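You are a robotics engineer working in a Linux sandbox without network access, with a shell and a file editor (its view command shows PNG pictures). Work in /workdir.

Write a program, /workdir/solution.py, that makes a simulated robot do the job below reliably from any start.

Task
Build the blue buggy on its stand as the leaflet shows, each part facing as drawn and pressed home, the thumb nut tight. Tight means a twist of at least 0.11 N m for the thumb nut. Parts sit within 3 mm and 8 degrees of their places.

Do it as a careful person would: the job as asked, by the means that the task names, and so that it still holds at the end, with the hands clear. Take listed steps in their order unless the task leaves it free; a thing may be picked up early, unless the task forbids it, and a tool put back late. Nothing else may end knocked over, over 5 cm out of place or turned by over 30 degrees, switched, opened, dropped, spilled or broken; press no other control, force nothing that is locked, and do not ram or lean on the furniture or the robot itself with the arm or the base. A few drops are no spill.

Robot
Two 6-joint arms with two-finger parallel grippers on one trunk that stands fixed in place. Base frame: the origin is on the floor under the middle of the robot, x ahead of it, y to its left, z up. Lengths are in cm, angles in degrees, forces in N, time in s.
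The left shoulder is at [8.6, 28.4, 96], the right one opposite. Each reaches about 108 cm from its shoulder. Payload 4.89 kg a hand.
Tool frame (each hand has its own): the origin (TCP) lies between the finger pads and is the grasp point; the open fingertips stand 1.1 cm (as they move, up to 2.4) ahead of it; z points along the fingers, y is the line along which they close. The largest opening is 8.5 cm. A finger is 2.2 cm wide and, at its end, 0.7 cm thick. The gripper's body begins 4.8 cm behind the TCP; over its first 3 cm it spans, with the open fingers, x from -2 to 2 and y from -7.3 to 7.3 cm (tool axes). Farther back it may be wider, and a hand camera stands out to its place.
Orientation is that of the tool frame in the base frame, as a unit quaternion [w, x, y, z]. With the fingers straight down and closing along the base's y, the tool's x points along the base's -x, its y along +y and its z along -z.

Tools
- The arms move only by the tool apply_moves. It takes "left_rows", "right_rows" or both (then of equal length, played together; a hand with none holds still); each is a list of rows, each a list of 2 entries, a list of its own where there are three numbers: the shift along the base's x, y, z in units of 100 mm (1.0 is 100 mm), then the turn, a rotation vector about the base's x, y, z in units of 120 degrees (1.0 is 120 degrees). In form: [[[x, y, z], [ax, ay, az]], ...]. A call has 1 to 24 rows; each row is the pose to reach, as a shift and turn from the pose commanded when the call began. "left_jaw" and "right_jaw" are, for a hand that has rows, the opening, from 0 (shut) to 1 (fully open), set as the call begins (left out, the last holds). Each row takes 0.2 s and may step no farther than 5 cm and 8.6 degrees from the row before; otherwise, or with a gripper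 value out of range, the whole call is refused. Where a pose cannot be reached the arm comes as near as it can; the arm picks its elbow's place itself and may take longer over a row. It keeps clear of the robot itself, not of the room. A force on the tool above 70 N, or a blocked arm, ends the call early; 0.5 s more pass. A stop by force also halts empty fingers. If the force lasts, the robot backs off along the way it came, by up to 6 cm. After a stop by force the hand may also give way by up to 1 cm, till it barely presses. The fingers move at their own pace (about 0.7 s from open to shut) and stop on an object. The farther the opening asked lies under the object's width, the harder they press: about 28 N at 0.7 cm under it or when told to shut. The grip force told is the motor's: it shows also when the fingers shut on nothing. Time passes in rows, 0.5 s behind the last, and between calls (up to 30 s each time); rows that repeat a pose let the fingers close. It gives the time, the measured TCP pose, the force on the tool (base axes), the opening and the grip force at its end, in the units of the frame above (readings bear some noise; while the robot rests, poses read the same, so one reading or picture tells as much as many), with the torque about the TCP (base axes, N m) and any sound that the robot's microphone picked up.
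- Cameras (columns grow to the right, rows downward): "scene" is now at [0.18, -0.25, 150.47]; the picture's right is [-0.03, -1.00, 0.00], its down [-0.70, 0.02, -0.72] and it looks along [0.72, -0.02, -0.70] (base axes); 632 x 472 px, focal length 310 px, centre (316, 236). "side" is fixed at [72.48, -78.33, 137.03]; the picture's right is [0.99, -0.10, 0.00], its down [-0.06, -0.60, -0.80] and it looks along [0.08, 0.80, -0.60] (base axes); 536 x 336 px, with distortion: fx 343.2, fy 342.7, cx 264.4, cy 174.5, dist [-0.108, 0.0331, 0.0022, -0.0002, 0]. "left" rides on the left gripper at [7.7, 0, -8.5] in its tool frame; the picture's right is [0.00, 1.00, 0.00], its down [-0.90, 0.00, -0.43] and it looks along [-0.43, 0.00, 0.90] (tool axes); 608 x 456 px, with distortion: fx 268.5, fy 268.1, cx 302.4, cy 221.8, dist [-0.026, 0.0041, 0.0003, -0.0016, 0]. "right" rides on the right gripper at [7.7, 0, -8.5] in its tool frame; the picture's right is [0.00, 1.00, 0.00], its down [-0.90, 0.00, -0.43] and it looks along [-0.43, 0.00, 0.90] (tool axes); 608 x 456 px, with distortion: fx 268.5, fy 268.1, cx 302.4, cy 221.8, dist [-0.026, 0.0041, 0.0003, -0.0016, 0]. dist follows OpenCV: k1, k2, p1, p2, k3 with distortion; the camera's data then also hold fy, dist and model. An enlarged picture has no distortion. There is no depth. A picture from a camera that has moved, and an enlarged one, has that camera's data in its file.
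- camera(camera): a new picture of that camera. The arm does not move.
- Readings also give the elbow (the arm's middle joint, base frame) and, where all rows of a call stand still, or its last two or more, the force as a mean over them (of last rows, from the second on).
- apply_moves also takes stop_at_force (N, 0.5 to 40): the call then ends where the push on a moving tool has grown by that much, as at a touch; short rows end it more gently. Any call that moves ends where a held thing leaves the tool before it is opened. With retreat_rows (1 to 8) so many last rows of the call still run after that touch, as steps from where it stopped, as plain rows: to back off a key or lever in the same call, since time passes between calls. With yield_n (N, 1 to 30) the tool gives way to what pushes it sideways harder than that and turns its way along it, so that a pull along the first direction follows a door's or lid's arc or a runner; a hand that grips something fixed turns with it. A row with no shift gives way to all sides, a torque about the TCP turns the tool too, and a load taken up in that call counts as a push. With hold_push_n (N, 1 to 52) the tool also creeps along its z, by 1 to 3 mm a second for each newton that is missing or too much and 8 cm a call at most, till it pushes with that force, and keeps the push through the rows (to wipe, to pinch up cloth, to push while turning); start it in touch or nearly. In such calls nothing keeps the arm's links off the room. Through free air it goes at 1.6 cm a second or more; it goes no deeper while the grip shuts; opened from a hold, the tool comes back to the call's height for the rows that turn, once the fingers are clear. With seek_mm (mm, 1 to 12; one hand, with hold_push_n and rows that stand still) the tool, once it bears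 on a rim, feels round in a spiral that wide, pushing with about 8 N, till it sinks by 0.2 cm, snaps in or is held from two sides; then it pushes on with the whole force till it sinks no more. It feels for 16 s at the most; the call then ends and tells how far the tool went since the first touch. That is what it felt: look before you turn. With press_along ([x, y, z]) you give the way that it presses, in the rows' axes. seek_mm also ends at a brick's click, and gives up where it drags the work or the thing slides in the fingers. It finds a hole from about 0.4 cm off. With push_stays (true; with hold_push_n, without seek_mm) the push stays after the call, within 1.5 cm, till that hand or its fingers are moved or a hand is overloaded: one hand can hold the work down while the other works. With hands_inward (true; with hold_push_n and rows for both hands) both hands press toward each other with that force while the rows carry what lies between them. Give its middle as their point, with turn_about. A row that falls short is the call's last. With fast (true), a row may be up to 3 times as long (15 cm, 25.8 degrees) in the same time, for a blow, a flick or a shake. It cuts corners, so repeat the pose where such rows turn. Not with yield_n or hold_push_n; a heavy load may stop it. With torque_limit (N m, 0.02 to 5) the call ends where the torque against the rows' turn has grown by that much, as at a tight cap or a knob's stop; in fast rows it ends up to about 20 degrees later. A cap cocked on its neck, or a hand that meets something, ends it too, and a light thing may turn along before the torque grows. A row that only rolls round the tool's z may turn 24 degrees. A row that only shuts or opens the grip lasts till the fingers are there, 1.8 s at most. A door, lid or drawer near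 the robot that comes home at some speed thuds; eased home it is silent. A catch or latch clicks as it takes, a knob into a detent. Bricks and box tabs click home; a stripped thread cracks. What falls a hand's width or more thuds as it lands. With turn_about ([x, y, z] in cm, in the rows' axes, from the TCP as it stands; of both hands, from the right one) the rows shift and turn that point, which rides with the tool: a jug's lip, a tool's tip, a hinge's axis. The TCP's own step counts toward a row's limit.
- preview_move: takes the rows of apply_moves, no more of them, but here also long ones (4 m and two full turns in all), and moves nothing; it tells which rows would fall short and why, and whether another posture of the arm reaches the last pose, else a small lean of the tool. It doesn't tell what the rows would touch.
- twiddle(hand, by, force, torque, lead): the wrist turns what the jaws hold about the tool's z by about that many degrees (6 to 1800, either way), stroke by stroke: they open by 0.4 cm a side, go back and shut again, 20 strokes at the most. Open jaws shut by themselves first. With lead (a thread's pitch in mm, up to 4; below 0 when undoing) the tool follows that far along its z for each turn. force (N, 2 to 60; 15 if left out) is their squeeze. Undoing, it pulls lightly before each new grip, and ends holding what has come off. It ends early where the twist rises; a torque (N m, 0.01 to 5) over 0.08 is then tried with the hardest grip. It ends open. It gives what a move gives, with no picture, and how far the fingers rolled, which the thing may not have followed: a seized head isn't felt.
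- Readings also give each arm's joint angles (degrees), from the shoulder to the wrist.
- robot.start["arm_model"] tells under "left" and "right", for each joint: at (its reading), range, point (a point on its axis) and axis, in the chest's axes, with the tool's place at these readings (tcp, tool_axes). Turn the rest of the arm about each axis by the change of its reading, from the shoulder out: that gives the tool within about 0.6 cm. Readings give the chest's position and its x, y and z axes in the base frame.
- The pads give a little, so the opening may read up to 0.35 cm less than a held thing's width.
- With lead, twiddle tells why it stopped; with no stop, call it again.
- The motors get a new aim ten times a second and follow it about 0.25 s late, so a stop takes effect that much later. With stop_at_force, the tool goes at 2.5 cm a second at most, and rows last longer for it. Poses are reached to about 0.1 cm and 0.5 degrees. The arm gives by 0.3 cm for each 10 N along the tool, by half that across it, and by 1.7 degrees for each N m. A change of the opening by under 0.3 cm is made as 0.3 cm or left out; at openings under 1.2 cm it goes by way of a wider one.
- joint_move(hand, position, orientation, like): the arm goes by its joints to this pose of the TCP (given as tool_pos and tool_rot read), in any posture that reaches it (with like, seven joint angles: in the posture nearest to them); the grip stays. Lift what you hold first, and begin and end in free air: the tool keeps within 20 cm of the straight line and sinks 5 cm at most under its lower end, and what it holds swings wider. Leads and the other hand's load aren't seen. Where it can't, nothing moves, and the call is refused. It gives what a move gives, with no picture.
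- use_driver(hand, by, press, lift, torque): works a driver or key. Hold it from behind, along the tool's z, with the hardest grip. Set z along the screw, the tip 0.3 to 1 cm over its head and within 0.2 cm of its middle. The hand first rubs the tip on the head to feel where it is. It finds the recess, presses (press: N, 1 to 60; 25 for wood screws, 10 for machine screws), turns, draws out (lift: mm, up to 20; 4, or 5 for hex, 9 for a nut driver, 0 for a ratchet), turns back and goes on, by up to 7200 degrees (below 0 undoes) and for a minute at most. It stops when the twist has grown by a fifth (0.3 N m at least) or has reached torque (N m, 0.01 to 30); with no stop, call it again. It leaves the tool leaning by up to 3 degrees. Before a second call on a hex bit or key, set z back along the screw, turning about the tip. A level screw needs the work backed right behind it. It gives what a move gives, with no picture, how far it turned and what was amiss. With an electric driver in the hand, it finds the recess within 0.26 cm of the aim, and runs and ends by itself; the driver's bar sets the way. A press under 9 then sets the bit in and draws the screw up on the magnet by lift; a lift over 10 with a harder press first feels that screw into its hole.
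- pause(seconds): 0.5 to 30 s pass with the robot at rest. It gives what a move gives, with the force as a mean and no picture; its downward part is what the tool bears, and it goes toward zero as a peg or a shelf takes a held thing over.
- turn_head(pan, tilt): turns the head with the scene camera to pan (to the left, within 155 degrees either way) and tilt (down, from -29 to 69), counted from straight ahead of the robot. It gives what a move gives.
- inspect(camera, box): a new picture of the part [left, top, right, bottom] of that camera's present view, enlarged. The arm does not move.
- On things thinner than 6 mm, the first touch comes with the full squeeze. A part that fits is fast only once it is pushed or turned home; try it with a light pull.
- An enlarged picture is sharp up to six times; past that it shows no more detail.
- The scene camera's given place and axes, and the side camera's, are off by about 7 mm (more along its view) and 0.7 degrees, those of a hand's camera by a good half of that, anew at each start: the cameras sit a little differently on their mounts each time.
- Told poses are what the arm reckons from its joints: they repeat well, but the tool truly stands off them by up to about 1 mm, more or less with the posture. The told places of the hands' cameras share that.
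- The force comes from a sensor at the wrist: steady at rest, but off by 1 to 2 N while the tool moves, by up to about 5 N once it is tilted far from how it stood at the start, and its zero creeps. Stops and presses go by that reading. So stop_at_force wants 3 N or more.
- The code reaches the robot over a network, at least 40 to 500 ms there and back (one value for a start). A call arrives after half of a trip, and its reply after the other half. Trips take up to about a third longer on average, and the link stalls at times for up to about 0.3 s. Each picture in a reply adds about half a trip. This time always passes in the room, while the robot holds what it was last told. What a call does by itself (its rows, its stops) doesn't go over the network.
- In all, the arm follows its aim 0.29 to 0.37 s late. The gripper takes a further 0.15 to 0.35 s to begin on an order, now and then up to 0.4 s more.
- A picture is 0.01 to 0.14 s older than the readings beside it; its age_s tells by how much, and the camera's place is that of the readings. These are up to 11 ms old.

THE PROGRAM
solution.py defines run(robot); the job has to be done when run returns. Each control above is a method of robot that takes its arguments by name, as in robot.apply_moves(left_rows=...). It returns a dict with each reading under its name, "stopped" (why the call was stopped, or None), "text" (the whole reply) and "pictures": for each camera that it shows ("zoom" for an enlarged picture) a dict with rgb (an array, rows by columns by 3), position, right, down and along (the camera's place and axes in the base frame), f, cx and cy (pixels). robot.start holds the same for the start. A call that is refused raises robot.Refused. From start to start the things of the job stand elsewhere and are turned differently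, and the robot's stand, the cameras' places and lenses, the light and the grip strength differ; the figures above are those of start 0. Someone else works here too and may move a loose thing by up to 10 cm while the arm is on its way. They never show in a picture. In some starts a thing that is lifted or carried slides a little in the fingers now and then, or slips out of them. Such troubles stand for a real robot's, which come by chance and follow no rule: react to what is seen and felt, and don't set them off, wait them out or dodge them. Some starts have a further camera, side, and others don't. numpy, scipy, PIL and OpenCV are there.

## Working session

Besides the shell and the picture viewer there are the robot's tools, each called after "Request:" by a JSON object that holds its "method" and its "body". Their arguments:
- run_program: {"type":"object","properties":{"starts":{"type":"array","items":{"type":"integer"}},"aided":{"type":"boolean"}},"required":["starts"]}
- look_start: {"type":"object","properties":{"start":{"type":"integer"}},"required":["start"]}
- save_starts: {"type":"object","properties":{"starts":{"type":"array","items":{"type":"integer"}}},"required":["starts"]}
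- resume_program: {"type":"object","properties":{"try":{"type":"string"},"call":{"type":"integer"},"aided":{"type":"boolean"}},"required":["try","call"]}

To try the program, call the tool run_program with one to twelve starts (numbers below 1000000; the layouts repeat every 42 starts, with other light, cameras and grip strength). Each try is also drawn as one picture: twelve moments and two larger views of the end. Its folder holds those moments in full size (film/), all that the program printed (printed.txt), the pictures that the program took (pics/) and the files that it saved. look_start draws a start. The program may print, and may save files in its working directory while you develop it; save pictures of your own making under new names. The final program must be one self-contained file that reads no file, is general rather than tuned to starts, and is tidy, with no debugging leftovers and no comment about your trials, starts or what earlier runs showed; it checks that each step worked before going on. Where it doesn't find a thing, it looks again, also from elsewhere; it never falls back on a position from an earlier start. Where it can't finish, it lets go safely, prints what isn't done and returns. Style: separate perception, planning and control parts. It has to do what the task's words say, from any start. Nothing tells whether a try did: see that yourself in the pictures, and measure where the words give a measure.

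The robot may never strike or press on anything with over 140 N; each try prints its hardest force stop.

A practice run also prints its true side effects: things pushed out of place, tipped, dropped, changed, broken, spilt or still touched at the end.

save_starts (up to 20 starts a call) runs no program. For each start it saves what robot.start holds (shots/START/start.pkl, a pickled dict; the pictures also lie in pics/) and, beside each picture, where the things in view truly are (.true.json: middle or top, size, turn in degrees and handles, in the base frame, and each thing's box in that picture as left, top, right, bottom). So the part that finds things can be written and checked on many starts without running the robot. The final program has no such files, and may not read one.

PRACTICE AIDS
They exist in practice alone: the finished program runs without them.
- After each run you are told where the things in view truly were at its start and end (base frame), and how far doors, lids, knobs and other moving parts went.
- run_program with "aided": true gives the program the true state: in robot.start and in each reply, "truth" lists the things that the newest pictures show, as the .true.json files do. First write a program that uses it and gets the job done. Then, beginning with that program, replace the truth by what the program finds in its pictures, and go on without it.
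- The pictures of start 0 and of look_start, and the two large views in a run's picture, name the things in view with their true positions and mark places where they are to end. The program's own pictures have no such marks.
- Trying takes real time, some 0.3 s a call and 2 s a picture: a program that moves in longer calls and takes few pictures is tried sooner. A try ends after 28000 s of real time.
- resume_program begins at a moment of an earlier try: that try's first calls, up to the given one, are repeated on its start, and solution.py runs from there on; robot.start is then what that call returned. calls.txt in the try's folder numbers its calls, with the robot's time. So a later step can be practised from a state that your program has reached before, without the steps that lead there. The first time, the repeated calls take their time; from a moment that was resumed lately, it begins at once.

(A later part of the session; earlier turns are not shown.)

```bash
cd /workdir && cat src/52_build.py
```

```text
class Carrier:
    """Takes parts up, watches how they sit in the fingers, and lays them down."""

    def __init__(self, world, arms, planner):
        self.world, self.arms, self.planner = world, arms, planner
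        self.taken_from = None

    def pick(self, part):
        """Gives the hand that holds the part.

        One that the hand's camera can't see from there is taken only if it has just been found.
        """
        pick = self.planner.pick(part)
        if pick is None:
            self.nudge(part)
            raise Cramped("the fingers can't get at it")
        hand, part.pose = self.arms.hands[pick.side], pick.twin
        tool = part.pose @ pick.hold.poses
        out = way_out(tool)
        self.planner.failures.append(tool)
        self.arms.travel(hand, shifted(tool, CLEARANCE * out), pick.opening)
        view = hand.look(part.middle, part.shape.radius + 1.5)
        fit = judge([view], part.shape, part.pose, 0.3, belief(part.pose, 0.1, 2),
                    self.world.things(part))
        if not (part.doubtful if fit.hidden else fit.edges > 0.45):
            raise Setback("it doesn't show where it was")
        if not fit.hidden:
            part.pose, tool = fit.pose, fit.pose @ pick.hold.poses
        hand.glide(shifted(tool, 2.4 * out))
        if hand.feel(tool) > 0.2:
            raise Setback('the fingers met something on their way down')
        hand.set_gap(0)
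        part.missed_widths += (pick.hold.widths,)
        if not -0.45 < hand.gap - pick.hold.widths < 0.25:
            hand.set_gap(pick.opening)
            raise Setback('the fingers shut on something of another width')
        aside = self.planner.way_clear(part, tool, pick.hold.widths)
        hand.load, hand.grip, self.taken_from = part, inverse(pick.hold.poses), shifted(tool, aside)
        if aside.any():
            hand.glide(shifted(self.taken_from, 0.3 * Z))
        hand.glide(shifted(self.taken_from, CLEARANCE * out))
        if not fit.hidden:
            self.see_load(hand)
        self.planner.failures.pop()
        part.missed_widths = part.missed_widths[:-1]
        return hand

    def nudge(self, part):
        """Pushes a part to where the fingers can get at it, if there is a way to."""
        push = self.planner.nudge(part)
        if push is not None:
            hand, way = self.arms.hands[push.side], unit(push.stroke)
            self.planner.failures.append(push.tool)
            self.arms.travel(hand, shifted(push.tool, CLEARANCE * Z), 0)
            if hand.feel(push.tool) < 0.2:
                left = hand.feel(shifted(push.tool, push.stroke), 4, 0.25)
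                part.pose = shifted(part.pose, (push.outcomes[0] - part.pose)[:3, 3] *
                                    max(1 - left / NUDGE, 0))
                part.blocked_ways += (way,) * int(left > 0.5)
                hand.glide(shifted(hand.pose, -0.2 * way))
            self.lift_off(hand)

    def see_load(self, hand, view=None):
        """Measures how the part sits in the fingers; gives whether it has sunk in them."""
        part = hand.load
        part.pose = hand.pose @ hand.grip
        view = view or hand.look(part.middle, part.shape.radius + 1.5)
        fit = find_in_hand(view, part, hand.pose, hand.grip, self.world.things(part))
        if fit.edges < 0.5 or hand.gap < hand.EMPTY:
            raise Setback("it doesn't show in the fingers")
        before, part.pose = part.pose, fit.pose
        if not part.unread:
            read_mark([view], part, self.world)
        hand.grip = inverse(hand.pose) @ part.pose
        shift = part.middle - apply(before, part.shape.middle)
        turned = apart(before, part.kind.nearest_twin(part.pose, before))[1] > 6
        if turned or norm(np.cross(shift, way_out(hand.pose))) > 0.3:
            raise Setback('it has shifted in the fingers')
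        return norm(shift) > 0.25

    def carry(self, hand, due=True):
        """Brings the held part before its next place; gives its pose there, and if that's its slot.

        A part that isn't due yet goes to a rest on the table.
        """
        part = hand.load
        for _ in range(5):
            place = self.planner.place(hand.side, part, hand.grip, hand.gap, due)
            if place is None:
                break
            where, in_slot = place
            back = -self.world.way_in(part) * part.slot.hover if in_slot else 2 * Z
            self.planner.failures.append(where @ inverse(hand.grip))
            self.arms.travel(hand, shifted(self.planner.failures[-1], back))
            self.planner.failures.pop()
            if not self.see_load(hand):
                return place
        self.planner.failures.append(self.taken_from)
        raise Setback('it sits badly in the fingers')

    def lay_down(self, hand, where):
        tool = where @ inverse(hand.grip)
        hand.glide(shifted(tool, Z))
        hand.feel(tool, 3, 0.15)
        hand.load.laid += (where[2, :3],)
        self.planner.failures.append(tool)
        self.release(hand)

    def release(self, hand):
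        part, hand.load = hand.load, None
        part.pose = hand.pose @ hand.grip
        hand.set_gap(hand.gap + 2 * SWEEP + 0.2)
        self.lift_off(hand)

    def lift_off(self, hand):
        hand.glide(shifted(hand.pose, CLEARANCE * way_out(hand.pose)))

    def put_back(self, hand):
        """Returns what a hand holds to where it was taken from; notes where a lost part fell."""
        part = hand.load
        hand.set_gap(0)
        if hand.gap < hand.EMPTY:
            hand.load, part.pose = None, hand.pose @ hand.grip
            drop = part.middle[2] - self.world.floor_under(part.middle) - 1
            part.pose = shifted(part.pose, -drop * Z)
            return
        self.arms.travel(hand, shifted(self.taken_from, CLEARANCE * way_out(self.taken_from)))
        hand.feel(self.taken_from, 3, 0.2)
        self.release(hand)


class Fitter:
    """Puts held parts into their slots, drives them home and checks them."""

    SEATING_FORCE, SNAP_FORCES = 10, (12, 16, 20, 25, 32)
    NUT_TORQUE = 0.17
    SUNK_BESIDE = -0.25  # A part that sinks so far past home with no snap is beside its socket.
    MET_EARLY = 0.25  # A touch so far before the socket's rim is with something else.
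    SEEK_WIDTHS, PROBES = (2, 3, 4, 5, 5), (0.2, -0.2, -0.38, 0.38, 0)

    def __init__(self, link, world, arms, planner, scout, carrier):
        self.link, self.world, self.arms = link, world, arms
        self.planner, self.scout, self.carrier = planner, scout, carrier
        self.backing = None

    def insert(self, hand, where):
        """Feels the held part into its slot, drives it home and lets go of it."""
        part, slot = hand.load, hand.load.slot
        place, snaps = inverse(self.world.chassis.pose) @ where, self.link.snaps
        if slot.sideways:
            self._back_up(hand, part)
        allowance, probes = np.zeros(3), iter(self.PROBES)
        for width in self.SEEK_WIDTHS:
            chassis, way = self._line_up(hand, place), self.world.way_in(part)
            home = shifted(chassis @ place @ inverse(hand.grip), allowance)
            if self._enter(hand, home, way, width) or self.link.snaps > snaps:
                if slot.pitch:
                    hand.load, part.pose = None, hand.pose @ hand.grip
                    return self._tighten(hand, part)
                self._drive(hand, part, home, snaps)
                if part.fast and slot.snaps or self._has_entered(hand, chassis):
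                    return self.carrier.release(hand)
            short = hand.short_of(home, way)
            astray = (hand.pose - home)[:3, 3] + short * way
            if short < slot.too_deep and norm(astray) > 0.15:
                allowance -= np.clip(astray, -0.15, 0.15)
            elif short < slot.too_deep:
                # One picture tells least along its line of sight, so the socket is sought there.
                sight = (hand.pose @ hand.mount)[:3, 3] - part.middle
                allowance = next(probes) * unit(sight - (sight @ way) * way)
            hand.glide(shifted(hand.pose, -way * (slot.hover - short)))
        self.planner.failures.append(home)
        raise Setback("it doesn't go in")

    def _enter(self, hand, home, way, width):
        """Feels the held part into the mouth of its slot; gives whether it has gone in."""
        slot = hand.load.slot
        hand.glide(shifted(home, -way * (slot.depth + slot.lead_in + 0.3)))
        hand.feel(home, 4, 0.12)
        print(slot.name, 'left', hand.short_of(home, way))  #DEV
        if not slot.too_deep < hand.short_of(home, way) < slot.depth + slot.lead_in + self.MET_EARLY:
            return False
        if hand.short_of(home, way) > min(slot.bite + 0.15, slot.mouth):
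            hand.push(way, hand.short_of(home, way) + 0.2, 8)
            print(slot.name, 'left after push', hand.short_of(home, way))  #DEV
        if hand.short_of(home, way) > slot.mouth:
            hand.seek(way, width)
            print(slot.name, 'left after seek', hand.short_of(home, way))  #DEV
        aside = norm(np.cross((home - hand.pose)[:3, 3], way))
        return aside < 0.5 and \
            self.SUNK_BESIDE < hand.short_of(home, way) < max(slot.bite + 0.25, slot.mouth)

    def _line_up(self, hand, place):
        """Measures the held part and the chassis in one picture; gives the chassis' pose."""
        part, world = hand.load, self.world
        for _ in range(3):
            view = hand.look(apply(world.chassis.pose @ place, part.shape.middle),
                             part.shape.radius + 3.5)
            self.carrier.see_load(hand, view)
            chassis = judge([view], CHASSIS, world.chassis.pose, 0.3,
                            belief(world.chassis.pose, 0.15, 0.3), world.things(world.chassis), 1200)
            if chassis.edges < 0.42 and chassis.seen > 40:
                world.chassis.doubtful = True
                raise Setback("the chassis isn't where it was")
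            hover = shifted(chassis.pose @ place, -world.way_in(part) * part.slot.hover)
            if apart(part.pose, hover)[0] < 0.3 and apart(part.pose, hover)[1] < 3:
                break
            hand.glide(hover @ inverse(hand.grip))
        return chassis.pose

    def _has_entered(self, hand, chassis):
        part = hand.load
        view = hand.look(apply(hand.pose @ hand.grip, part.shape.middle), part.shape.radius + 2)
        fit = find_in_hand(view, part, hand.pose, hand.grip, self.world.things(part))
        if fit.confirmed:
            hand.grip = inverse(hand.pose) @ fit.pose
        short, aside, _ = misfit(part, chassis, hand.pose @ hand.grip)
        least = part.slot.bite / 2 if part.slot.snaps else self.SUNK_BESIDE
        return least < short < part.slot.mouth + 0.05 and aside < 0.45

    def _drive(self, hand, part, home, snaps):
        """Presses a part home, harder and harder till a snap is heard, if it's one that snaps."""
        way = self.world.way_in(part)

        def press(force):
            pushes = [(hand, way, max(hand.short_of(home, way), 0))]
            self.arms.press(pushes + [(self.backing, -way, 0)] if self.backing else pushes, force)
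            print(part.slot.name, 'force', force, self.link.snaps > snaps or not part.slot.snaps, 'left', hand.short_of(home, way))  #DEV
            return hand.short_of(home, way)

        for force in self.SNAP_FORCES if part.slot.snaps else [self.SEATING_FORCE]:
            short = press(force)
            part.fast = self.link.snaps > snaps or not part.slot.snaps
            if part.fast and short > 0.1:
                press(force)
            if part.fast or short < -0.7:
                return

    def _tighten(self, hand, part):
        """Screws on the nut that the fingers stand round."""
        for _ in range(6):
            part.fast = hand.screw(1800, part.slot.pitch, self.NUT_TORQUE)
            if part.fast or hand.gap < hand.EMPTY:
                break
        self.carrier.lift_off(hand)

    def _back_up(self, hand, part):
        """Sets the other hand's fingertips against the far end of the axle that takes a push."""
        way, hub = self.world.way_in(part), self.world.goal(part)[:3, 3]
        on_axle = [p for p in self.world.parts if p.fitted and p.kind in (MOTOR, WHEEL)]
        far = max(on_axle, key=lambda p: (p.pose[:3, 3] - hub) @ way)
        helper = self.arms.other(hand)
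        plan = self.planner.touch(far, np.zeros(3), -way, [helper.side])
        if plan is None:
            raise Setback("the other hand can't back it up")
        self.arms.join(helper, shifted(plan[1], 1.5 * way), 0)
        self.backing = helper
        helper.feel(shifted(plan[1], -0.1 * way), 3, 0.1)

    def withdraw(self):
        """Takes a backing hand off the buggy."""
        if self.backing:
            helper, self.backing = self.backing, None
            helper.glide(shifted(helper.pose, 2 * SIDES[helper.side] * self.world.chassis.pose[:3, 1]))
            self.arms.park(helper)

    def check(self, part):
        """Looks whether a part is home; where it's nearly so, drives it on and looks again."""
        for tries_left in (2, 1, 0):
            self.withdraw()
            short, aside, degrees = self.scout.inspect(part)
            if aside > 0.4 or short > part.slot.depth + 0.3 or degrees > 15:
                part.fast = False
                raise Setback("it isn't in its place")
            if short < 0.17 and degrees < 5 and part.fast or \
                    not tries_left and np.hypot(short, aside) < 0.25 and degrees < 7:
                part.fitted = True
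                return
            if tries_left:
                (self._retighten if part.slot.pitch else self._press)(part)
        raise Setback("it doesn't go home")

    def _press(self, part):
        """Presses on a part with the shut fingertips."""
        way, snaps = self.world.way_in(part), self.link.snaps
        sides = [part.slot.side] if part.slot.sideways else list(SIDES)
        was_fast = part.fast
        for point in part.kind.press_points:
            plan = self.planner.touch(part, np.array(point), way, sides)
            if plan is not None:
                hand, tool = self.arms.hands[plan[0]], plan[1]
                self.arms.travel(hand, shifted(tool, -1.2 * way), 0)
                if part.slot.sideways:
                    self._back_up(hand, part)
                hand.feel(shifted(tool, 0.3 * way), 4, 0.15)
                self._drive(hand, part, shifted(tool, part.slot.bite * way), snaps)
                hand.glide(shifted(tool, -1.2 * way))
        part.fast |= was_fast

    def _retighten(self, part):
        side, tool, opening = self.planner.regrip(part)
        hand = self.arms.hands[side]
        self.arms.travel(hand, shifted(tool, 2 * Z), opening)
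        if hand.feel(tool) > 0.2:
            raise Setback('the fingers met something on their way down')
        self._tighten(hand, part)


class Builder:
    """Puts the parts on, one after the other."""

    MOST_STAGES, MOST_SETBACKS = 30, 10

    def __init__(self, robot):
        link, self.world = Link(robot), World()
        self.arms = Arms(link, self.world)
        self.planner = GraspPlanner(self.world, {s: h.arm for s, h in self.arms.hands.items()})
        self.scout = Scout(link, self.world, self.arms)
        self.carrier = Carrier(self.world, self.arms, self.planner)
        self.fitter = Fitter(link, self.world, self.arms, self.planner, self.scout, self.carrier)

    def install(self, part):
        setbacks = 0
        for _ in range(self.MOST_STAGES):
            try:
                self.let_go()
                self._advance(part)
            except Setback as setback:
                print(f'{part.slot.name}: {setback}')
                setbacks += setback.weight
            if part.fitted:
                return
            if setbacks >= self.MOST_SETBACKS:
                break
            part.doubtful = True
        raise Setback(f"the {part.slot.name} couldn't be put on")

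    def _advance(self, part):
        """Takes the part one stage on: to a rest on the table, or into its slot."""
        if self.world.chassis.doubtful:
            self.scout.locate_chassis()
        if part.doubtful or part.pose is None:
            self.scout.locate(part)
        short, aside, degrees = misfit(part, self.world.chassis.pose, part.pose)
        part.fast &= np.hypot(short, aside) < 1.5
        if not part.fast and (short > part.slot.depth - 0.1 or aside > 0.4 or degrees > 15):
            hand = self.carrier.pick(part)
            where, in_slot = self.carrier.carry(hand)
            if not in_slot:
                return self.carrier.lay_down(hand, where)
            self.fitter.insert(hand, where)
        self.fitter.check(part)

    def make_room(self, wheel):
        """Moves away the loose parts that a wheel would keep the fingers from."""
        for part in self.world.parts:
            for _ in range(4 if part.slot.holder is None and not part.fitted else 0):
                try:
                    self.let_go()
                    if part.doubtful:
                        self.scout.locate(part)
                    if not self.planner.hemmed_in(part, wheel):
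                        break
                    hand = self.carrier.pick(part)
                    self.carrier.lay_down(hand, self.carrier.carry(hand, due=False)[0])
                except Setback as setback:
                    print(f'{part.slot.name}: {setback}')
                part.doubtful = True

    def review(self, part):
        """Looks again whether a part sits as it should, and sees to it if it doesn't."""
        try:
            short, aside, degrees = self.scout.inspect(part)
            part.fitted = np.hypot(short, aside) < 0.27 and degrees < 7
        except Setback:
            part.fitted, part.doubtful = False, True
        if not part.fitted:
            self.install(part)

    def let_go(self):
        """Takes the hands off the buggy, and has them lay down what they hold."""
        self.fitter.withdraw()
        for hand in self.arms.hands.values():
            if hand.load:
                self.carrier.put_back(hand)


def run(robot):
    builder = Builder(robot)
    try:
        builder.scout.survey()
        for part in builder.world.parts:
            if part.kind is WHEEL:
                builder.make_room(part)
            builder.install(part)
        for part in builder.world.parts[:-1]:
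            if part.slot.snaps and part.kind is not CONTROLLER:
                builder.review(part)
    except Setback as setback:
        print(f'Stopped: {setback}.')
    for step in (builder.let_go, builder.arms.park_both):
        try:
            step()
        except Setback as setback:
            print(f'While clearing the hands: {setback}.')
    missing = [part.slot.name for part in builder.world.parts if not part.fitted]
    unsure = [part.slot.name for part in builder.world.parts if part.fitted and not part.fast]
    if missing:
        print(f"Not done: {', '.join(missing)}.")
    if unsure:
        print(f"In place, but not found to snap home or come tight: {', '.join(unsure)}.")
    if not missing and not unsure:
        print('The buggy is built.')
```

Request:
{"method": "run_program", "body": {"starts": [134,139,143,151,169,175,183,189,172,178,191,194]}}

```text
start 134: the program ran to its end; ended at 1431 s after 600 calls; force stops 0; side effects: none; picture: runs/026_start134/film.png
truly, at the start (base frame, cm): gear motor middle [87.5, 26.0, 75.7], turned 172.0 degrees; gear motor middle [85.9, -25.9, 75.7], turned 4.0 degrees; motor clamp middle [72.3, 24.5, 75.8], turned -93.0 degrees; buggy wheel middle [87.0, 15.6, 77.4], turned 1.0 degrees; head lamp middle [69.1, 12.2, 75.3], turned 34.0 degrees; buggy wheel middle [86.0, -15.5, 77.4], turned 4.0 degrees; head lamp middle [68.8, -8.2, 74.9], turned 96.0 degrees; thumb nut middle [76.9, -21.1, 75.3], turned 14.0 degrees; orange battery pack middle [67.6, -18.4, 75.5], turned -168.0 degrees; kit controller middle [79.8, 25.6, 76.2], turned -93.0 degrees; driver shield middle [83.4, -34.6, 75.1], turned -21.0 degrees; distance sensor middle [80.1, 13.6, 75.3], turned -130.0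 degrees; plug-in receiver middle [89.4, -31.8, 74.7], turned 86.0 degrees; chassis parts card middle [80.3, 20.5, 75.1], turned -93.0 degrees; power parts card middle [79.0, -20.0, 74.8], turned -90.0 degrees; buggy chassis middle [78.3, 0.0, 79.8], turned -90.0 degrees
truly, at the end (base frame, cm): gear motor middle [81.2, 4.3, 79.8], turned 100.0 degrees; gear motor middle [81.2, -4.5, 79.8], turned 80.0 degrees; motor clamp middle [82.2, -0.1, 81.3], turned -90.0 degrees; buggy wheel middle [83.3, 6.1, 79.8], turned 180.0 degrees; head lamp middle [69.7, 3.7, 80.3], turned -90.0 degrees; buggy wheel middle [83.3, -6.3, 79.8], turned 118.0 degrees; head lamp middle [69.7, -3.9, 80.3], turned -90.0 degrees; thumb nut middle [82.2, -0.1, 82.5], turned 23.0 degrees; orange battery pack middle [86.6, -0.1, 80.1], turned -90.0 degrees; kit controller middle [74.6, 0.0, 80.0], turned -90.0 degrees; driver shield middle [74.6, -0.1, 81.0], turned -91.0 degrees; distance sensor middle [69.3, -0.1, 80.4], turned -88.0 degrees; plug-in receiver middle [78.8, -0.1, 80.4], turned -89.0 degrees
[379] receiver: it has slipped out of the fingers
[600] The buggy is built.
calls 600 pictures 166 real 2200

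start 139: the program ran to its end; ended at 1442 s after 622 calls; force stops 0; side effects: none; picture: runs/026_start139/film.png
truly, at the start (base frame, cm): gear motor middle [89.2, 30.7, 75.7], turned 180.0 degrees; gear motor middle [90.9, -20.9, 75.7], turned 3.0 degrees; motor clamp middle [74.4, 26.9, 75.8], turned -85.0 degrees; buggy wheel middle [90.3, 20.4, 77.4], turned 10.0 degrees; head lamp middle [95.8, 17.3, 74.9], turned -160.0 degrees; buggy wheel middle [91.0, -10.5, 77.4], turned 4.0 degrees; head lamp middle [75.9, -15.7, 75.3], turned -69.0 degrees; thumb nut middle [82.6, -16.2, 75.3], turned -83.0 degrees; orange battery pack middle [78.7, -4.3, 75.4], turned 3.0 degrees; kit controller middle [81.7, 29.2, 76.2], turned -85.0 degrees; driver shield middle [100.7, -18.1, 75.1], turned -51.0 degrees; distance sensor middle [83.6, 23.1, 75.3], turned -162.0 degrees; plug-in receiver middle [84.1, -26.9, 74.7], turned -69.0 degrees; chassis parts card middle [82.9, 24.2, 75.1], turned -85.0 degrees; buggy chassis middle [83.3, 5.0, 79.8], turned -90.0 degrees
truly, at the end (base frame, cm): gear motor middle [86.2, 9.3, 79.8], turned 101.0 degrees; gear motor middle [86.3, 0.5, 79.8], turned 80.0 degrees; motor clamp middle [87.2, 4.9, 81.3], turned -90.0 degrees; buggy wheel middle [88.3, 11.1, 79.8], turned -180.0 degrees; head lamp middle [74.8, 8.7, 80.3], turned -89.0 degrees; buggy wheel middle [88.4, -1.3, 79.8], turned 0.0 degrees; head lamp middle [74.8, 1.1, 80.3], turned -90.0 degrees; thumb nut middle [87.2, 4.9, 82.5], turned 121.0 degrees; orange battery pack middle [91.6, 4.9, 80.1], turned -90.0 degrees; kit controller middle [79.6, 5.0, 80.0], turned -90.0 degrees; driver shield middle [79.6, 4.9, 81.0], turned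 -91.0 degrees; distance sensor middle [74.4, 4.9, 80.4], turned -89.0 degrees; plug-in receiver middle [83.8, 4.9, 80.4], turned -89.0 degrees
[622] The buggy is built.
calls 622 pictures 169 real 2293

start 143: the program ran to its end; ended at 1494 s after 577 calls; force stops 0; side effects: none; picture: runs/026_start143/film.png
truly, at the start (base frame, cm): gear motor middle [84.4, 36.8, 75.7], turned -179.0 degrees; gear motor middle [85.9, -15.9, 75.7], turned 4.0 degrees; motor clamp middle [69.7, 33.0, 75.8], turned -84.0 degrees; buggy wheel middle [85.6, 26.5, 77.4], turned 10.0 degrees; head lamp middle [71.5, 40.5, 74.7], turned 6.0 degrees; buggy wheel middle [86.0, -5.5, 77.4], turned 4.0 degrees; head lamp middle [83.1, -11.0, 75.3], turned -96.0 degrees; thumb nut middle [66.0, 0.4, 74.7], turned 173.0 degrees; orange battery pack middle [76.5, -8.3, 75.5], turned -90.0 degrees; kit controller middle [76.9, 35.3, 76.2], turned -84.0 degrees; driver shield middle [95.1, -19.4, 75.1], turned -156.0 degrees; distance sensor middle [79.1, 22.8, 75.3], turned -142.0 degrees; plug-in receiver middle [73.2, -14.7, 75.3], turned -136.0 degrees; power parts card middle [79.0, -10.0, 74.8], turned -90.0 degrees; chassis parts card middle [78.2, 30.3, 75.1], turned -84.0 degrees; buggy chassis middle [78.3, 10.0, 79.8], turned -90.0 degrees
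truly, at the end (base frame, cm): gear motor middle [81.3, 14.3, 79.8], turned 101.0 degrees; gear motor middle [81.3, 5.5, 79.8], turned 80.0 degrees; motor clamp middle [82.3, 10.0, 81.3], turned -90.0 degrees; buggy wheel middle [83.4, 16.2, 79.8], turned -180.0 degrees; head lamp middle [69.8, 13.7, 80.3], turned -90.0 degrees; buggy wheel middle [83.5, 3.7, 79.8], turned 1.0 degrees; head lamp middle [69.9, 6.1, 80.3], turned -90.0 degrees; thumb nut middle [82.3, 9.9, 82.5], turned 129.0 degrees; orange battery pack middle [86.7, 10.0, 80.1], turned -90.0 degrees; kit controller middle [74.7, 10.0, 80.0], turned -90.0 degrees; driver shield middle [74.7, 9.9, 81.0], turned -90.0 degrees; distance sensor middle [69.4, 9.8, 80.4], turned -90.0 degrees; plug-in receiver middle [78.9, 9.9, 80.4], turned -89.0 degrees; chassis parts card middle [78.2, 30.3, 75.1], turned -84.0 degrees
[324] battery pack: it doesn't show where it was
[577] The buggy is built.
calls 577 pictures 159 real 2211

start 151: the program ran to its end; ended at 1537 s after 692 calls; force stops 0; side effects: none; picture: runs/026_start151/film.png
truly, at the start (base frame, cm): gear motor middle [86.8, 26.9, 75.7], turned 174.0 degrees; gear motor middle [85.9, -25.9, 75.7], turned 2.0 degrees; motor clamp middle [71.6, 24.7, 75.8], turned -91.0 degrees; buggy wheel middle [86.7, 16.5, 77.4], turned 4.0 degrees; head lamp middle [87.1, 10.0, 74.9], turned 131.0 degrees; buggy wheel middle [86.0, -15.5, 77.4], turned 4.0 degrees; head lamp middle [65.7, -15.1, 74.7], turned -101.0 degrees; thumb nut middle [72.7, -13.5, 75.3], turned -53.0 degrees; orange battery pack middle [91.8, -11.2, 75.4], turned 20.0 degrees; kit controller middle [79.1, 26.2, 76.2], turned -91.0 degrees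; driver shield middle [90.8, -32.3, 75.1], turned -74.0 degrees; distance sensor middle [78.9, 12.0, 75.3], turned 120.0 degrees; plug-in receiver middle [92.3, -25.1, 74.7], turned -117.0 degrees; power parts card middle [79.0, -20.0, 74.8], turned -90.0 degrees; buggy chassis middle [78.3, 0.0, 79.8], turned -90.0 degrees; chassis parts card middle [79.8, 21.1, 75.1], turned -91.0 degrees
truly, at the end (base frame, cm): gear motor middle [81.3, 4.3, 79.8], turned 100.0 degrees; gear motor middle [81.3, -4.4, 79.8], turned 79.0 degrees; motor clamp middle [82.3, -0.1, 81.3], turned -91.0 degrees; buggy wheel middle [83.4, 6.2, 79.8], turned 180.0 degrees; head lamp middle [69.9, 3.8, 80.3], turned -90.0 degrees; buggy wheel middle [83.3, -6.3, 79.8], turned 2.0 degrees; head lamp middle [69.8, -3.8, 80.3], turned -89.0 degrees; thumb nut middle [82.3, -0.1, 82.5], turned 130.0 degrees; orange battery pack middle [86.7, -0.1, 80.1], turned -91.0 degrees; kit controller middle [74.7, 0.1, 80.0], turned -90.0 degrees; driver shield middle [74.7, 0.0, 81.0], turned -90.0 degrees; distance sensor middle [69.4, 0.0, 80.4], turned -90.0 degrees; plug-in receiver middle [78.9, 0.0, 80.4], turned -91.0 degrees
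[141] left motor: it has slipped out of the fingers
[578] left lamp: it doesn't show where it was
[692] The buggy is built.
calls 692 pictures 190 real 2417

start 169: the program ran to its end; ended at 1596 s after 750 calls; force stops 0; side effects: none; picture: runs/026_start169/film.png
truly, at the start (base frame, cm): gear motor middle [85.9, 25.9, 75.7], turned 175.0 degrees; gear motor middle [86.2, -25.8, 75.7], turned 3.0 degrees; motor clamp middle [70.8, 23.5, 75.8], turned -90.0 degrees; buggy wheel middle [86.0, 15.5, 77.4], turned 5.0 degrees; head lamp middle [91.3, 12.0, 74.8], turned 20.0 degrees; buggy wheel middle [86.2, -15.4, 77.4], turned 5.0 degrees; head lamp middle [65.5, -13.3, 74.7], turned 108.0 degrees; thumb nut middle [79.6, -19.6, 75.3], turned 127.0 degrees; orange battery pack middle [76.2, -13.3, 75.5], turned 159.0 degrees; kit controller middle [78.2, 25.1, 76.2], turned -90.0 degrees; driver shield middle [77.3, -31.9, 75.1], turned -100.0 degrees; distance sensor middle [75.7, 13.7, 75.5], turned -82.0 degrees; plug-in receiver middle [87.9, -33.6, 74.7], turned 8.0 degrees; buggy chassis middle [78.3, 0.0, 79.8], turned -90.0 degrees; power parts card middle [79.3, -20.0, 74.8], turned -89.0 degrees; build stand middle [79.0, 0.0, 76.5], turned -90.0 degrees
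truly, at the end (base frame, cm): gear motor middle [81.3, 4.3, 79.8], turned 97.0 degrees; gear motor middle [81.3, -4.4, 79.8], turned -89.0 degrees; motor clamp middle [82.3, -0.1, 81.3], turned 90.0 degrees; buggy wheel middle [83.4, 6.2, 79.8], turned 180.0 degrees; head lamp middle [69.8, 3.7, 80.3], turned -90.0 degrees; buggy wheel middle [83.4, -6.2, 79.8], turned -14.0 degrees; head lamp middle [69.8, -3.9, 80.3], turned -90.0 degrees; thumb nut middle [82.3, 0.0, 82.4], turned -11.0 degrees; orange battery pack middle [86.7, 0.0, 80.1], turned -90.0 degrees; kit controller middle [74.7, 0.1, 80.0], turned -90.0 degrees; driver shield middle [74.7, 0.0, 81.0], turned -90.0 degrees; distance sensor middle [69.4, 0.0, 80.4], turned -90.0 degrees; plug-in receiver middle [78.9, 0.0, 80.4], turned -90.0 degrees
[580] right lamp: it has shifted in the fingers
[750] The buggy is built.
calls 750 pictures 197 real 2496

start 175: the program ran to its end; ended at 1508 s after 683 calls; force stops 0; side effects: none; picture: runs/026_start175/film.png
truly, at the start (base frame, cm): gear motor middle [83.9, 25.3, 75.7], turned 177.0 degrees; gear motor middle [85.9, -25.9, 75.7], turned 3.0 degrees; motor clamp middle [68.9, 22.4, 75.8], turned -88.0 degrees; buggy wheel middle [84.3, 14.9, 77.4], turned 6.0 degrees; head lamp middle [70.9, 11.1, 75.3], turned 43.0 degrees; buggy wheel middle [86.0, -15.5, 77.4], turned 4.0 degrees; head lamp middle [66.4, -17.4, 74.7], turned -152.0 degrees; thumb nut middle [74.4, -8.1, 75.1], turned -3.0 degrees; orange battery pack middle [78.5, -15.2, 76.0], turned -90.0 degrees; kit controller middle [76.2, 24.2, 76.2], turned -88.0 degrees; driver shield middle [75.1, -34.8, 75.1], turned -172.0 degrees; distance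 sensor middle [85.0, 9.8, 75.3], turned 163.0 degrees; plug-in receiver middle [92.0, -25.3, 74.7], turned 55.0 degrees; chassis parts card middle [77.2, 19.2, 75.1], turned -88.0 degrees; power parts card middle [79.0, -20.0, 74.8], turned -90.0 degrees; buggy chassis middle [78.3, 0.0, 79.8], turned -90.0 degrees
truly, at the end (base frame, cm): gear motor middle [81.4, 4.4, 79.8], turned 98.0 degrees; gear motor middle [81.3, -4.4, 79.8], turned -89.0 degrees; motor clamp middle [82.3, 0.0, 81.3], turned 90.0 degrees; buggy wheel middle [83.5, 6.2, 79.8], turned 180.0 degrees; head lamp middle [69.9, 3.8, 80.3], turned -90.0 degrees; buggy wheel middle [83.4, -6.2, 79.8], turned 179.0 degrees; head lamp middle [69.9, -3.8, 80.3], turned -90.0 degrees; thumb nut middle [82.3, 0.0, 82.4], turned 62.0 degrees; orange battery pack middle [86.7, 0.0, 80.1], turned -91.0 degrees; kit controller middle [74.7, 0.1, 80.0], turned -90.0 degrees; driver shield middle [74.7, 0.0, 81.0], turned -89.0 degrees; distance sensor middle [69.5, 0.0, 80.4], turned -90.0 degrees; plug-in receiver middle [78.9, 0.0, 80.4], turned -90.0 degrees
[246] right wheel: it doesn't show in the fingers
[683] The buggy is built.
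calls 683 pictures 182 real 2436

start 183: the program ran to its end; ended at 1690 s after 658 calls; force stops 0; side effects: none; picture: runs/026_start183/film.png
truly, at the start (base frame, cm): gear motor middle [85.9, 20.3, 75.7], turned 172.0 degrees; gear motor middle [85.9, -30.9, 75.7], turned 1.0 degrees; motor clamp middle [70.7, 18.6, 75.8], turned -93.0 degrees; buggy wheel middle [85.6, 9.9, 77.4], turned 2.0 degrees; head lamp middle [66.4, 22.3, 74.9], turned -151.0 degrees; buggy wheel middle [86.0, -20.5, 77.4], turned 4.0 degrees; head lamp middle [66.3, -23.5, 75.4], turned -106.0 degrees; thumb nut middle [89.9, -15.5, 75.3], turned 39.0 degrees; orange battery pack middle [77.4, -16.7, 75.5], turned -117.0 degrees; kit controller middle [78.2, 19.8, 76.2], turned -93.0 degrees; driver shield middle [77.2, -36.1, 75.3], turned 0.0 degrees; distance sensor middle [77.3, 10.2, 76.6], turned -93.0 degrees; plug-in receiver middle [69.5, -37.7, 74.7], turned -166.0 degrees; chassis parts card middle [78.8, 14.7, 75.1], turned -93.0 degrees; power parts card middle [79.0, -25.0, 74.8], turned -90.0 degrees; buggy chassis middle [78.3, -5.0, 79.8], turned -90.0 degrees
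truly, at the end (base frame, cm): gear motor middle [81.3, -0.6, 79.8], turned 100.0 degrees; gear motor middle [81.5, -9.3, 79.8], turned -86.0 degrees; motor clamp middle [82.4, -4.9, 81.3], turned 91.0 degrees; buggy wheel middle [83.4, 1.3, 79.8], turned -180.0 degrees; head lamp middle [69.9, -1.3, 80.3], turned -88.0 degrees; buggy wheel middle [83.6, -11.1, 79.8], turned 1.0 degrees; head lamp middle [70.0, -8.9, 80.3], turned -89.0 degrees; thumb nut middle [82.4, -4.9, 82.4], turned -91.0 degrees; orange battery pack middle [86.8, -4.9, 80.1], turned -90.0 degrees; kit controller middle [74.8, -4.9, 80.0], turned -89.0 degrees; driver shield middle [74.8, -5.0, 81.0], turned -89.0 degrees; distance sensor middle [69.5, -5.1, 80.4], turned -90.0 degrees; plug-in receiver middle [79.0, -4.9, 80.4], turned -88.0 degrees
[517] right lamp: the fingers can't get at it
[658] The buggy is built.
calls 658 pictures 177 real 2490

start 189: the program ran to its end; ended at 1415 s after 621 calls; force stops 0; side effects: none; picture: runs/026_start189/film.png
truly, at the start (base frame, cm): gear motor middle [87.2, 25.7, 75.7], turned 165.0 degrees; gear motor middle [85.9, -25.9, 75.7], turned 5.0 degrees; motor clamp middle [71.9, 26.0, 75.8], turned -100.0 degrees; buggy wheel middle [85.4, 15.4, 77.4], turned -6.0 degrees; head lamp middle [86.0, 32.5, 74.7], turned 145.0 degrees; buggy wheel middle [86.0, -15.5, 77.4], turned 4.0 degrees; head lamp middle [66.4, -14.9, 74.8], turned -178.0 degrees; thumb nut middle [77.7, -13.3, 75.3], turned -40.0 degrees; orange battery pack middle [86.9, -20.2, 75.5], turned -169.0 degrees; kit controller middle [79.5, 26.3, 76.2], turned -100.0 degrees; driver shield middle [66.1, -32.1, 75.1], turned -90.0 degrees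; distance sensor middle [77.5, 14.0, 75.5], turned 47.0 degrees; plug-in receiver middle [91.4, -33.0, 74.7], turned -173.0 degrees; chassis parts card middle [79.3, 21.1, 75.1], turned -100.0 degrees; power parts card middle [79.0, -20.0, 74.8], turned -90.0 degrees; buggy chassis middle [78.3, 0.0, 79.8], turned -90.0 degrees
truly, at the end (base frame, cm): gear motor middle [81.2, 4.3, 79.8], turned 100.0 degrees; gear motor middle [81.2, -4.5, 79.8], turned 79.0 degrees; motor clamp middle [82.2, -0.1, 81.3], turned -90.0 degrees; buggy wheel middle [83.3, 6.1, 79.8], turned 180.0 degrees; head lamp middle [69.8, 3.8, 80.3], turned -90.0 degrees; buggy wheel middle [83.3, -6.3, 79.8], turned 174.0 degrees; head lamp middle [69.7, -3.8, 80.3], turned -91.0 degrees; thumb nut middle [82.2, -0.1, 82.5], turned -8.0 degrees; orange battery pack middle [86.6, -0.1, 80.1], turned -90.0 degrees; kit controller middle [74.6, 0.0, 80.0], turned -90.0 degrees; driver shield middle [74.6, 0.0, 81.0], turned -90.0 degrees; distance sensor middle [69.4, 0.0, 80.4], turned -91.0 degrees; plug-in receiver middle [78.8, -0.1, 80.4], turned -90.0 degrees
[320] battery pack: it doesn't show where it was
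[331] battery pack: the fingers met something on their way down
[621] The buggy is built.
calls 621 pictures 170 real 2225

start 172: the program ran to its end; ended at 1449 s after 612 calls; force stops 0; side effects: none; picture: runs/026_start172/film.png
truly, at the start (base frame, cm): gear motor middle [85.2, 20.5, 75.7], turned 173.0 degrees; gear motor middle [85.9, -30.9, 75.7], turned 3.0 degrees; motor clamp middle [70.1, 18.4, 75.8], turned -91.0 degrees; buggy wheel middle [85.2, 10.1, 77.4], turned 4.0 degrees; head lamp middle [89.4, 24.4, 75.3], turned 170.0 degrees; buggy wheel middle [86.0, -20.5, 77.4], turned 4.0 degrees; head lamp middle [75.1, -13.5, 74.7], turned 14.0 degrees; thumb nut middle [66.4, -20.4, 75.0], turned 23.0 degrees; orange battery pack middle [78.5, -20.2, 76.0], turned -90.0 degrees; kit controller middle [77.5, 19.8, 76.2], turned -91.0 degrees; driver shield middle [79.2, -40.0, 75.1], turned 167.0 degrees; distance sensor middle [76.9, 10.3, 76.6], turned -91.0 degrees; plug-in receiver middle [65.9, -35.0, 74.7], turned 130.0 degrees; power parts card middle [79.0, -25.0, 74.8], turned -90.0 degrees; buggy chassis middle [78.3, -5.0, 79.8], turned -90.0 degrees; build stand middle [79.0, -5.0, 76.5], turned -90.0 degrees
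truly, at the end (base frame, cm): gear motor middle [81.3, -0.6, 79.8], turned 100.0 degrees; gear motor middle [81.3, -9.4, 79.8], turned 79.0 degrees; motor clamp middle [82.3, -5.0, 81.3], turned 90.0 degrees; buggy wheel middle [83.4, 1.2, 79.8], turned 180.0 degrees; head lamp middle [69.9, -1.2, 80.3], turned -90.0 degrees; buggy wheel middle [83.4, -11.2, 79.8], turned 0.0 degrees; head lamp middle [69.8, -8.8, 80.3], turned -90.0 degrees; thumb nut middle [82.3, -5.0, 82.5], turned -126.0 degrees; orange battery pack middle [86.7, -5.0, 80.1], turned -91.0 degrees; kit controller middle [74.7, -4.9, 80.0], turned -90.0 degrees; driver shield middle [74.7, -5.0, 81.0], turned -91.0 degrees; distance sensor middle [69.5, -5.0, 80.4], turned -90.0 degrees; plug-in receiver middle [78.9, -5.0, 80.4], turned -89.0 degrees
[386] receiver: it has slipped out of the fingers
[612] The buggy is built.
calls 612 pictures 168 real 2307

start 178: the program ran to its end; ended at 1398 s after 658 calls; force stops 0; side effects: none; picture: runs/026_start178/film.png
truly, at the start (base frame, cm): gear motor middle [90.5, 30.3, 75.7], turned 177.0 degrees; gear motor middle [90.9, -20.9, 75.7], turned 3.0 degrees; motor clamp middle [75.5, 27.3, 75.8], turned -88.0 degrees; buggy wheel middle [91.1, 19.9, 77.4], turned 7.0 degrees; head lamp middle [91.4, 36.3, 74.7], turned 96.0 degrees; buggy wheel middle [91.0, -10.5, 77.4], turned 4.0 degrees; head lamp middle [77.4, -4.5, 75.1], turned 94.0 degrees; thumb nut middle [94.5, -4.4, 75.1], turned 141.0 degrees; orange battery pack middle [82.9, -12.1, 75.5], turned 47.0 degrees; kit controller middle [82.9, 29.2, 76.2], turned -88.0 degrees; driver shield middle [100.5, -20.5, 75.1], turned -135.0 degrees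; distance sensor middle [81.0, 15.7, 75.3], turned -167.0 degrees; plug-in receiver middle [71.4, -22.4, 74.7], turned -74.0 degrees; chassis parts card middle [83.9, 24.1, 75.1], turned -88.0 degrees
truly, at the end (base frame, cm): gear motor middle [86.2, 9.4, 79.8], turned 100.0 degrees; gear motor middle [86.2, 0.6, 79.8], turned 79.0 degrees; motor clamp middle [87.2, 5.0, 81.3], turned -90.0 degrees; buggy wheel middle [88.4, 11.2, 79.8], turned 180.0 degrees; head lamp middle [74.8, 8.8, 80.3], turned -90.0 degrees; buggy wheel middle [88.3, -1.2, 79.8], turned 0.0 degrees; head lamp middle [74.7, 1.2, 80.3], turned -91.0 degrees; thumb nut middle [87.2, 5.0, 82.5], turned -6.0 degrees; orange battery pack middle [91.6, 4.9, 80.1], turned -91.0 degrees; kit controller middle [79.6, 5.1, 80.0], turned -91.0 degrees; driver shield middle [79.6, 5.0, 81.0], turned -90.0 degrees; distance sensor middle [74.4, 5.0, 80.4], turned -88.0 degrees; plug-in receiver middle [83.8, 5.0, 80.4], turned -91.0 degrees
[658] The buggy is built.
calls 658 pictures 179 real 2251

start 191: the program ran to its end; ended at 1505 s after 623 calls; force stops 0; side effects: none; picture: runs/026_start191/film.png
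truly, at the start (base frame, cm): gear motor middle [86.0, 25.5, 75.7], turned 172.0 degrees; gear motor middle [85.9, -25.9, 75.7], turned 4.0 degrees; motor clamp middle [70.8, 23.8, 75.8], turned -93.0 degrees; buggy wheel middle [85.6, 15.1, 77.4], turned 2.0 degrees; head lamp middle [77.4, 32.6, 74.7], turned 151.0 degrees; buggy wheel middle [86.0, -15.5, 77.4], turned 4.0 degrees; head lamp middle [92.5, -15.9, 74.7], turned 5.0 degrees; thumb nut middle [88.8, -11.6, 75.3], turned -96.0 degrees; orange battery pack middle [78.2, -18.6, 75.5], turned -17.0 degrees; kit controller middle [78.3, 25.1, 76.2], turned -93.0 degrees; driver shield middle [71.9, -30.5, 75.3], turned 5.0 degrees; distance sensor middle [83.4, 11.4, 75.3], turned -176.0 degrees; plug-in receiver middle [80.9, -32.2, 74.7], turned 77.0 degrees; chassis parts card middle [78.9, 19.9, 75.1], turned -93.0 degrees; buggy chassis middle [78.3, 0.0, 79.8], turned -90.0 degrees; build stand middle [79.0, 0.0, 76.5], turned -90.0 degrees
truly, at the end (base frame, cm): gear motor middle [81.3, 4.4, 79.8], turned 100.0 degrees; gear motor middle [81.3, -4.4, 79.8], turned 79.0 degrees; motor clamp middle [82.3, 0.0, 81.3], turned -90.0 degrees; buggy wheel middle [83.4, 6.2, 79.8], turned -180.0 degrees; head lamp middle [69.8, 3.8, 80.3], turned -89.0 degrees; buggy wheel middle [83.4, -6.3, 79.8], turned 4.0 degrees; head lamp middle [69.8, -3.8, 80.3], turned -91.0 degrees; thumb nut middle [82.3, -0.1, 82.5], turned -111.0 degrees; orange battery pack middle [86.7, -0.1, 80.1], turned -91.0 degrees; kit controller middle [74.7, 0.1, 80.0], turned -90.0 degrees; driver shield middle [74.7, 0.0, 81.0], turned -91.0 degrees; distance sensor middle [69.4, 0.0, 80.4], turned -90.0 degrees; plug-in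 receiver middle [78.9, -0.1, 80.4], turned -88.0 degrees
[548] left lamp: it has shifted in the fingers
[623] The buggy is built.
calls 623 pictures 169 real 2399

start 194: the program ran to its end; ended at 1499 s after 734 calls; force stops 0; side effects: none; picture: runs/026_start194/film.png
truly, at the start (base frame, cm): gear motor middle [91.4, 31.2, 75.7], turned 172.0 degrees; gear motor middle [90.9, -20.9, 75.7], turned 5.0 degrees; motor clamp middle [76.2, 29.5, 75.8], turned -93.0 degrees; buggy wheel middle [91.0, 20.8, 77.4], turned 2.0 degrees; head lamp middle [97.2, 35.4, 74.7], turned 78.0 degrees; buggy wheel middle [91.0, -10.5, 77.4], turned 5.0 degrees; head lamp middle [75.2, -10.4, 75.3], turned -177.0 degrees; thumb nut middle [71.7, -14.8, 74.8], turned -176.0 degrees; orange battery pack middle [92.0, -16.2, 75.5], turned -3.0 degrees; kit controller middle [83.7, 30.8, 76.2], turned -93.0 degrees; driver shield middle [88.4, -27.8, 75.1], turned -89.0 degrees; distance sensor middle [80.5, 17.6, 75.3], turned -30.0 degrees; plug-in receiver middle [99.1, -25.3, 74.7], turned 162.0 degrees
truly, at the end (base frame, cm): gear motor middle [86.2, 9.4, 79.8], turned 100.0 degrees; gear motor middle [86.2, 0.5, 79.8], turned 79.0 degrees; motor clamp middle [87.2, 4.9, 81.3], turned 90.0 degrees; buggy wheel middle [88.3, 11.2, 79.8], turned 180.0 degrees; head lamp middle [74.8, 8.8, 80.3], turned -90.0 degrees; buggy wheel middle [88.3, -1.3, 79.8], turned 0.0 degrees; head lamp middle [74.8, 1.2, 80.3], turned -90.0 degrees; thumb nut middle [87.3, 4.9, 82.5], turned -131.0 degrees; orange battery pack middle [91.7, 5.0, 80.2], turned -90.0 degrees; kit controller middle [79.7, 5.1, 80.0], turned -90.0 degrees; driver shield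 middle [79.6, 5.0, 81.0], turned -91.0 degrees; distance sensor middle [74.4, 5.0, 80.4], turned -90.0 degrees; plug-in receiver middle [83.9, 5.0, 80.4], turned -90.0 degrees
[323] battery pack: the right arm fell short (stopped in row 5 (right hand): the held thing left the tool; the commanded pose is now the measured one)
[481] distance sensor: it has slipped out of the fingers
[508] distance sensor: it has slipped out of the fingers
[578] right lamp: the fingers shut on something of another width
[590] right lamp: the fingers shut on something of another width
[602] right lamp: the fingers shut on something of another width
[734] The buggy is built.
calls 734 pictures 202 real 2384
```

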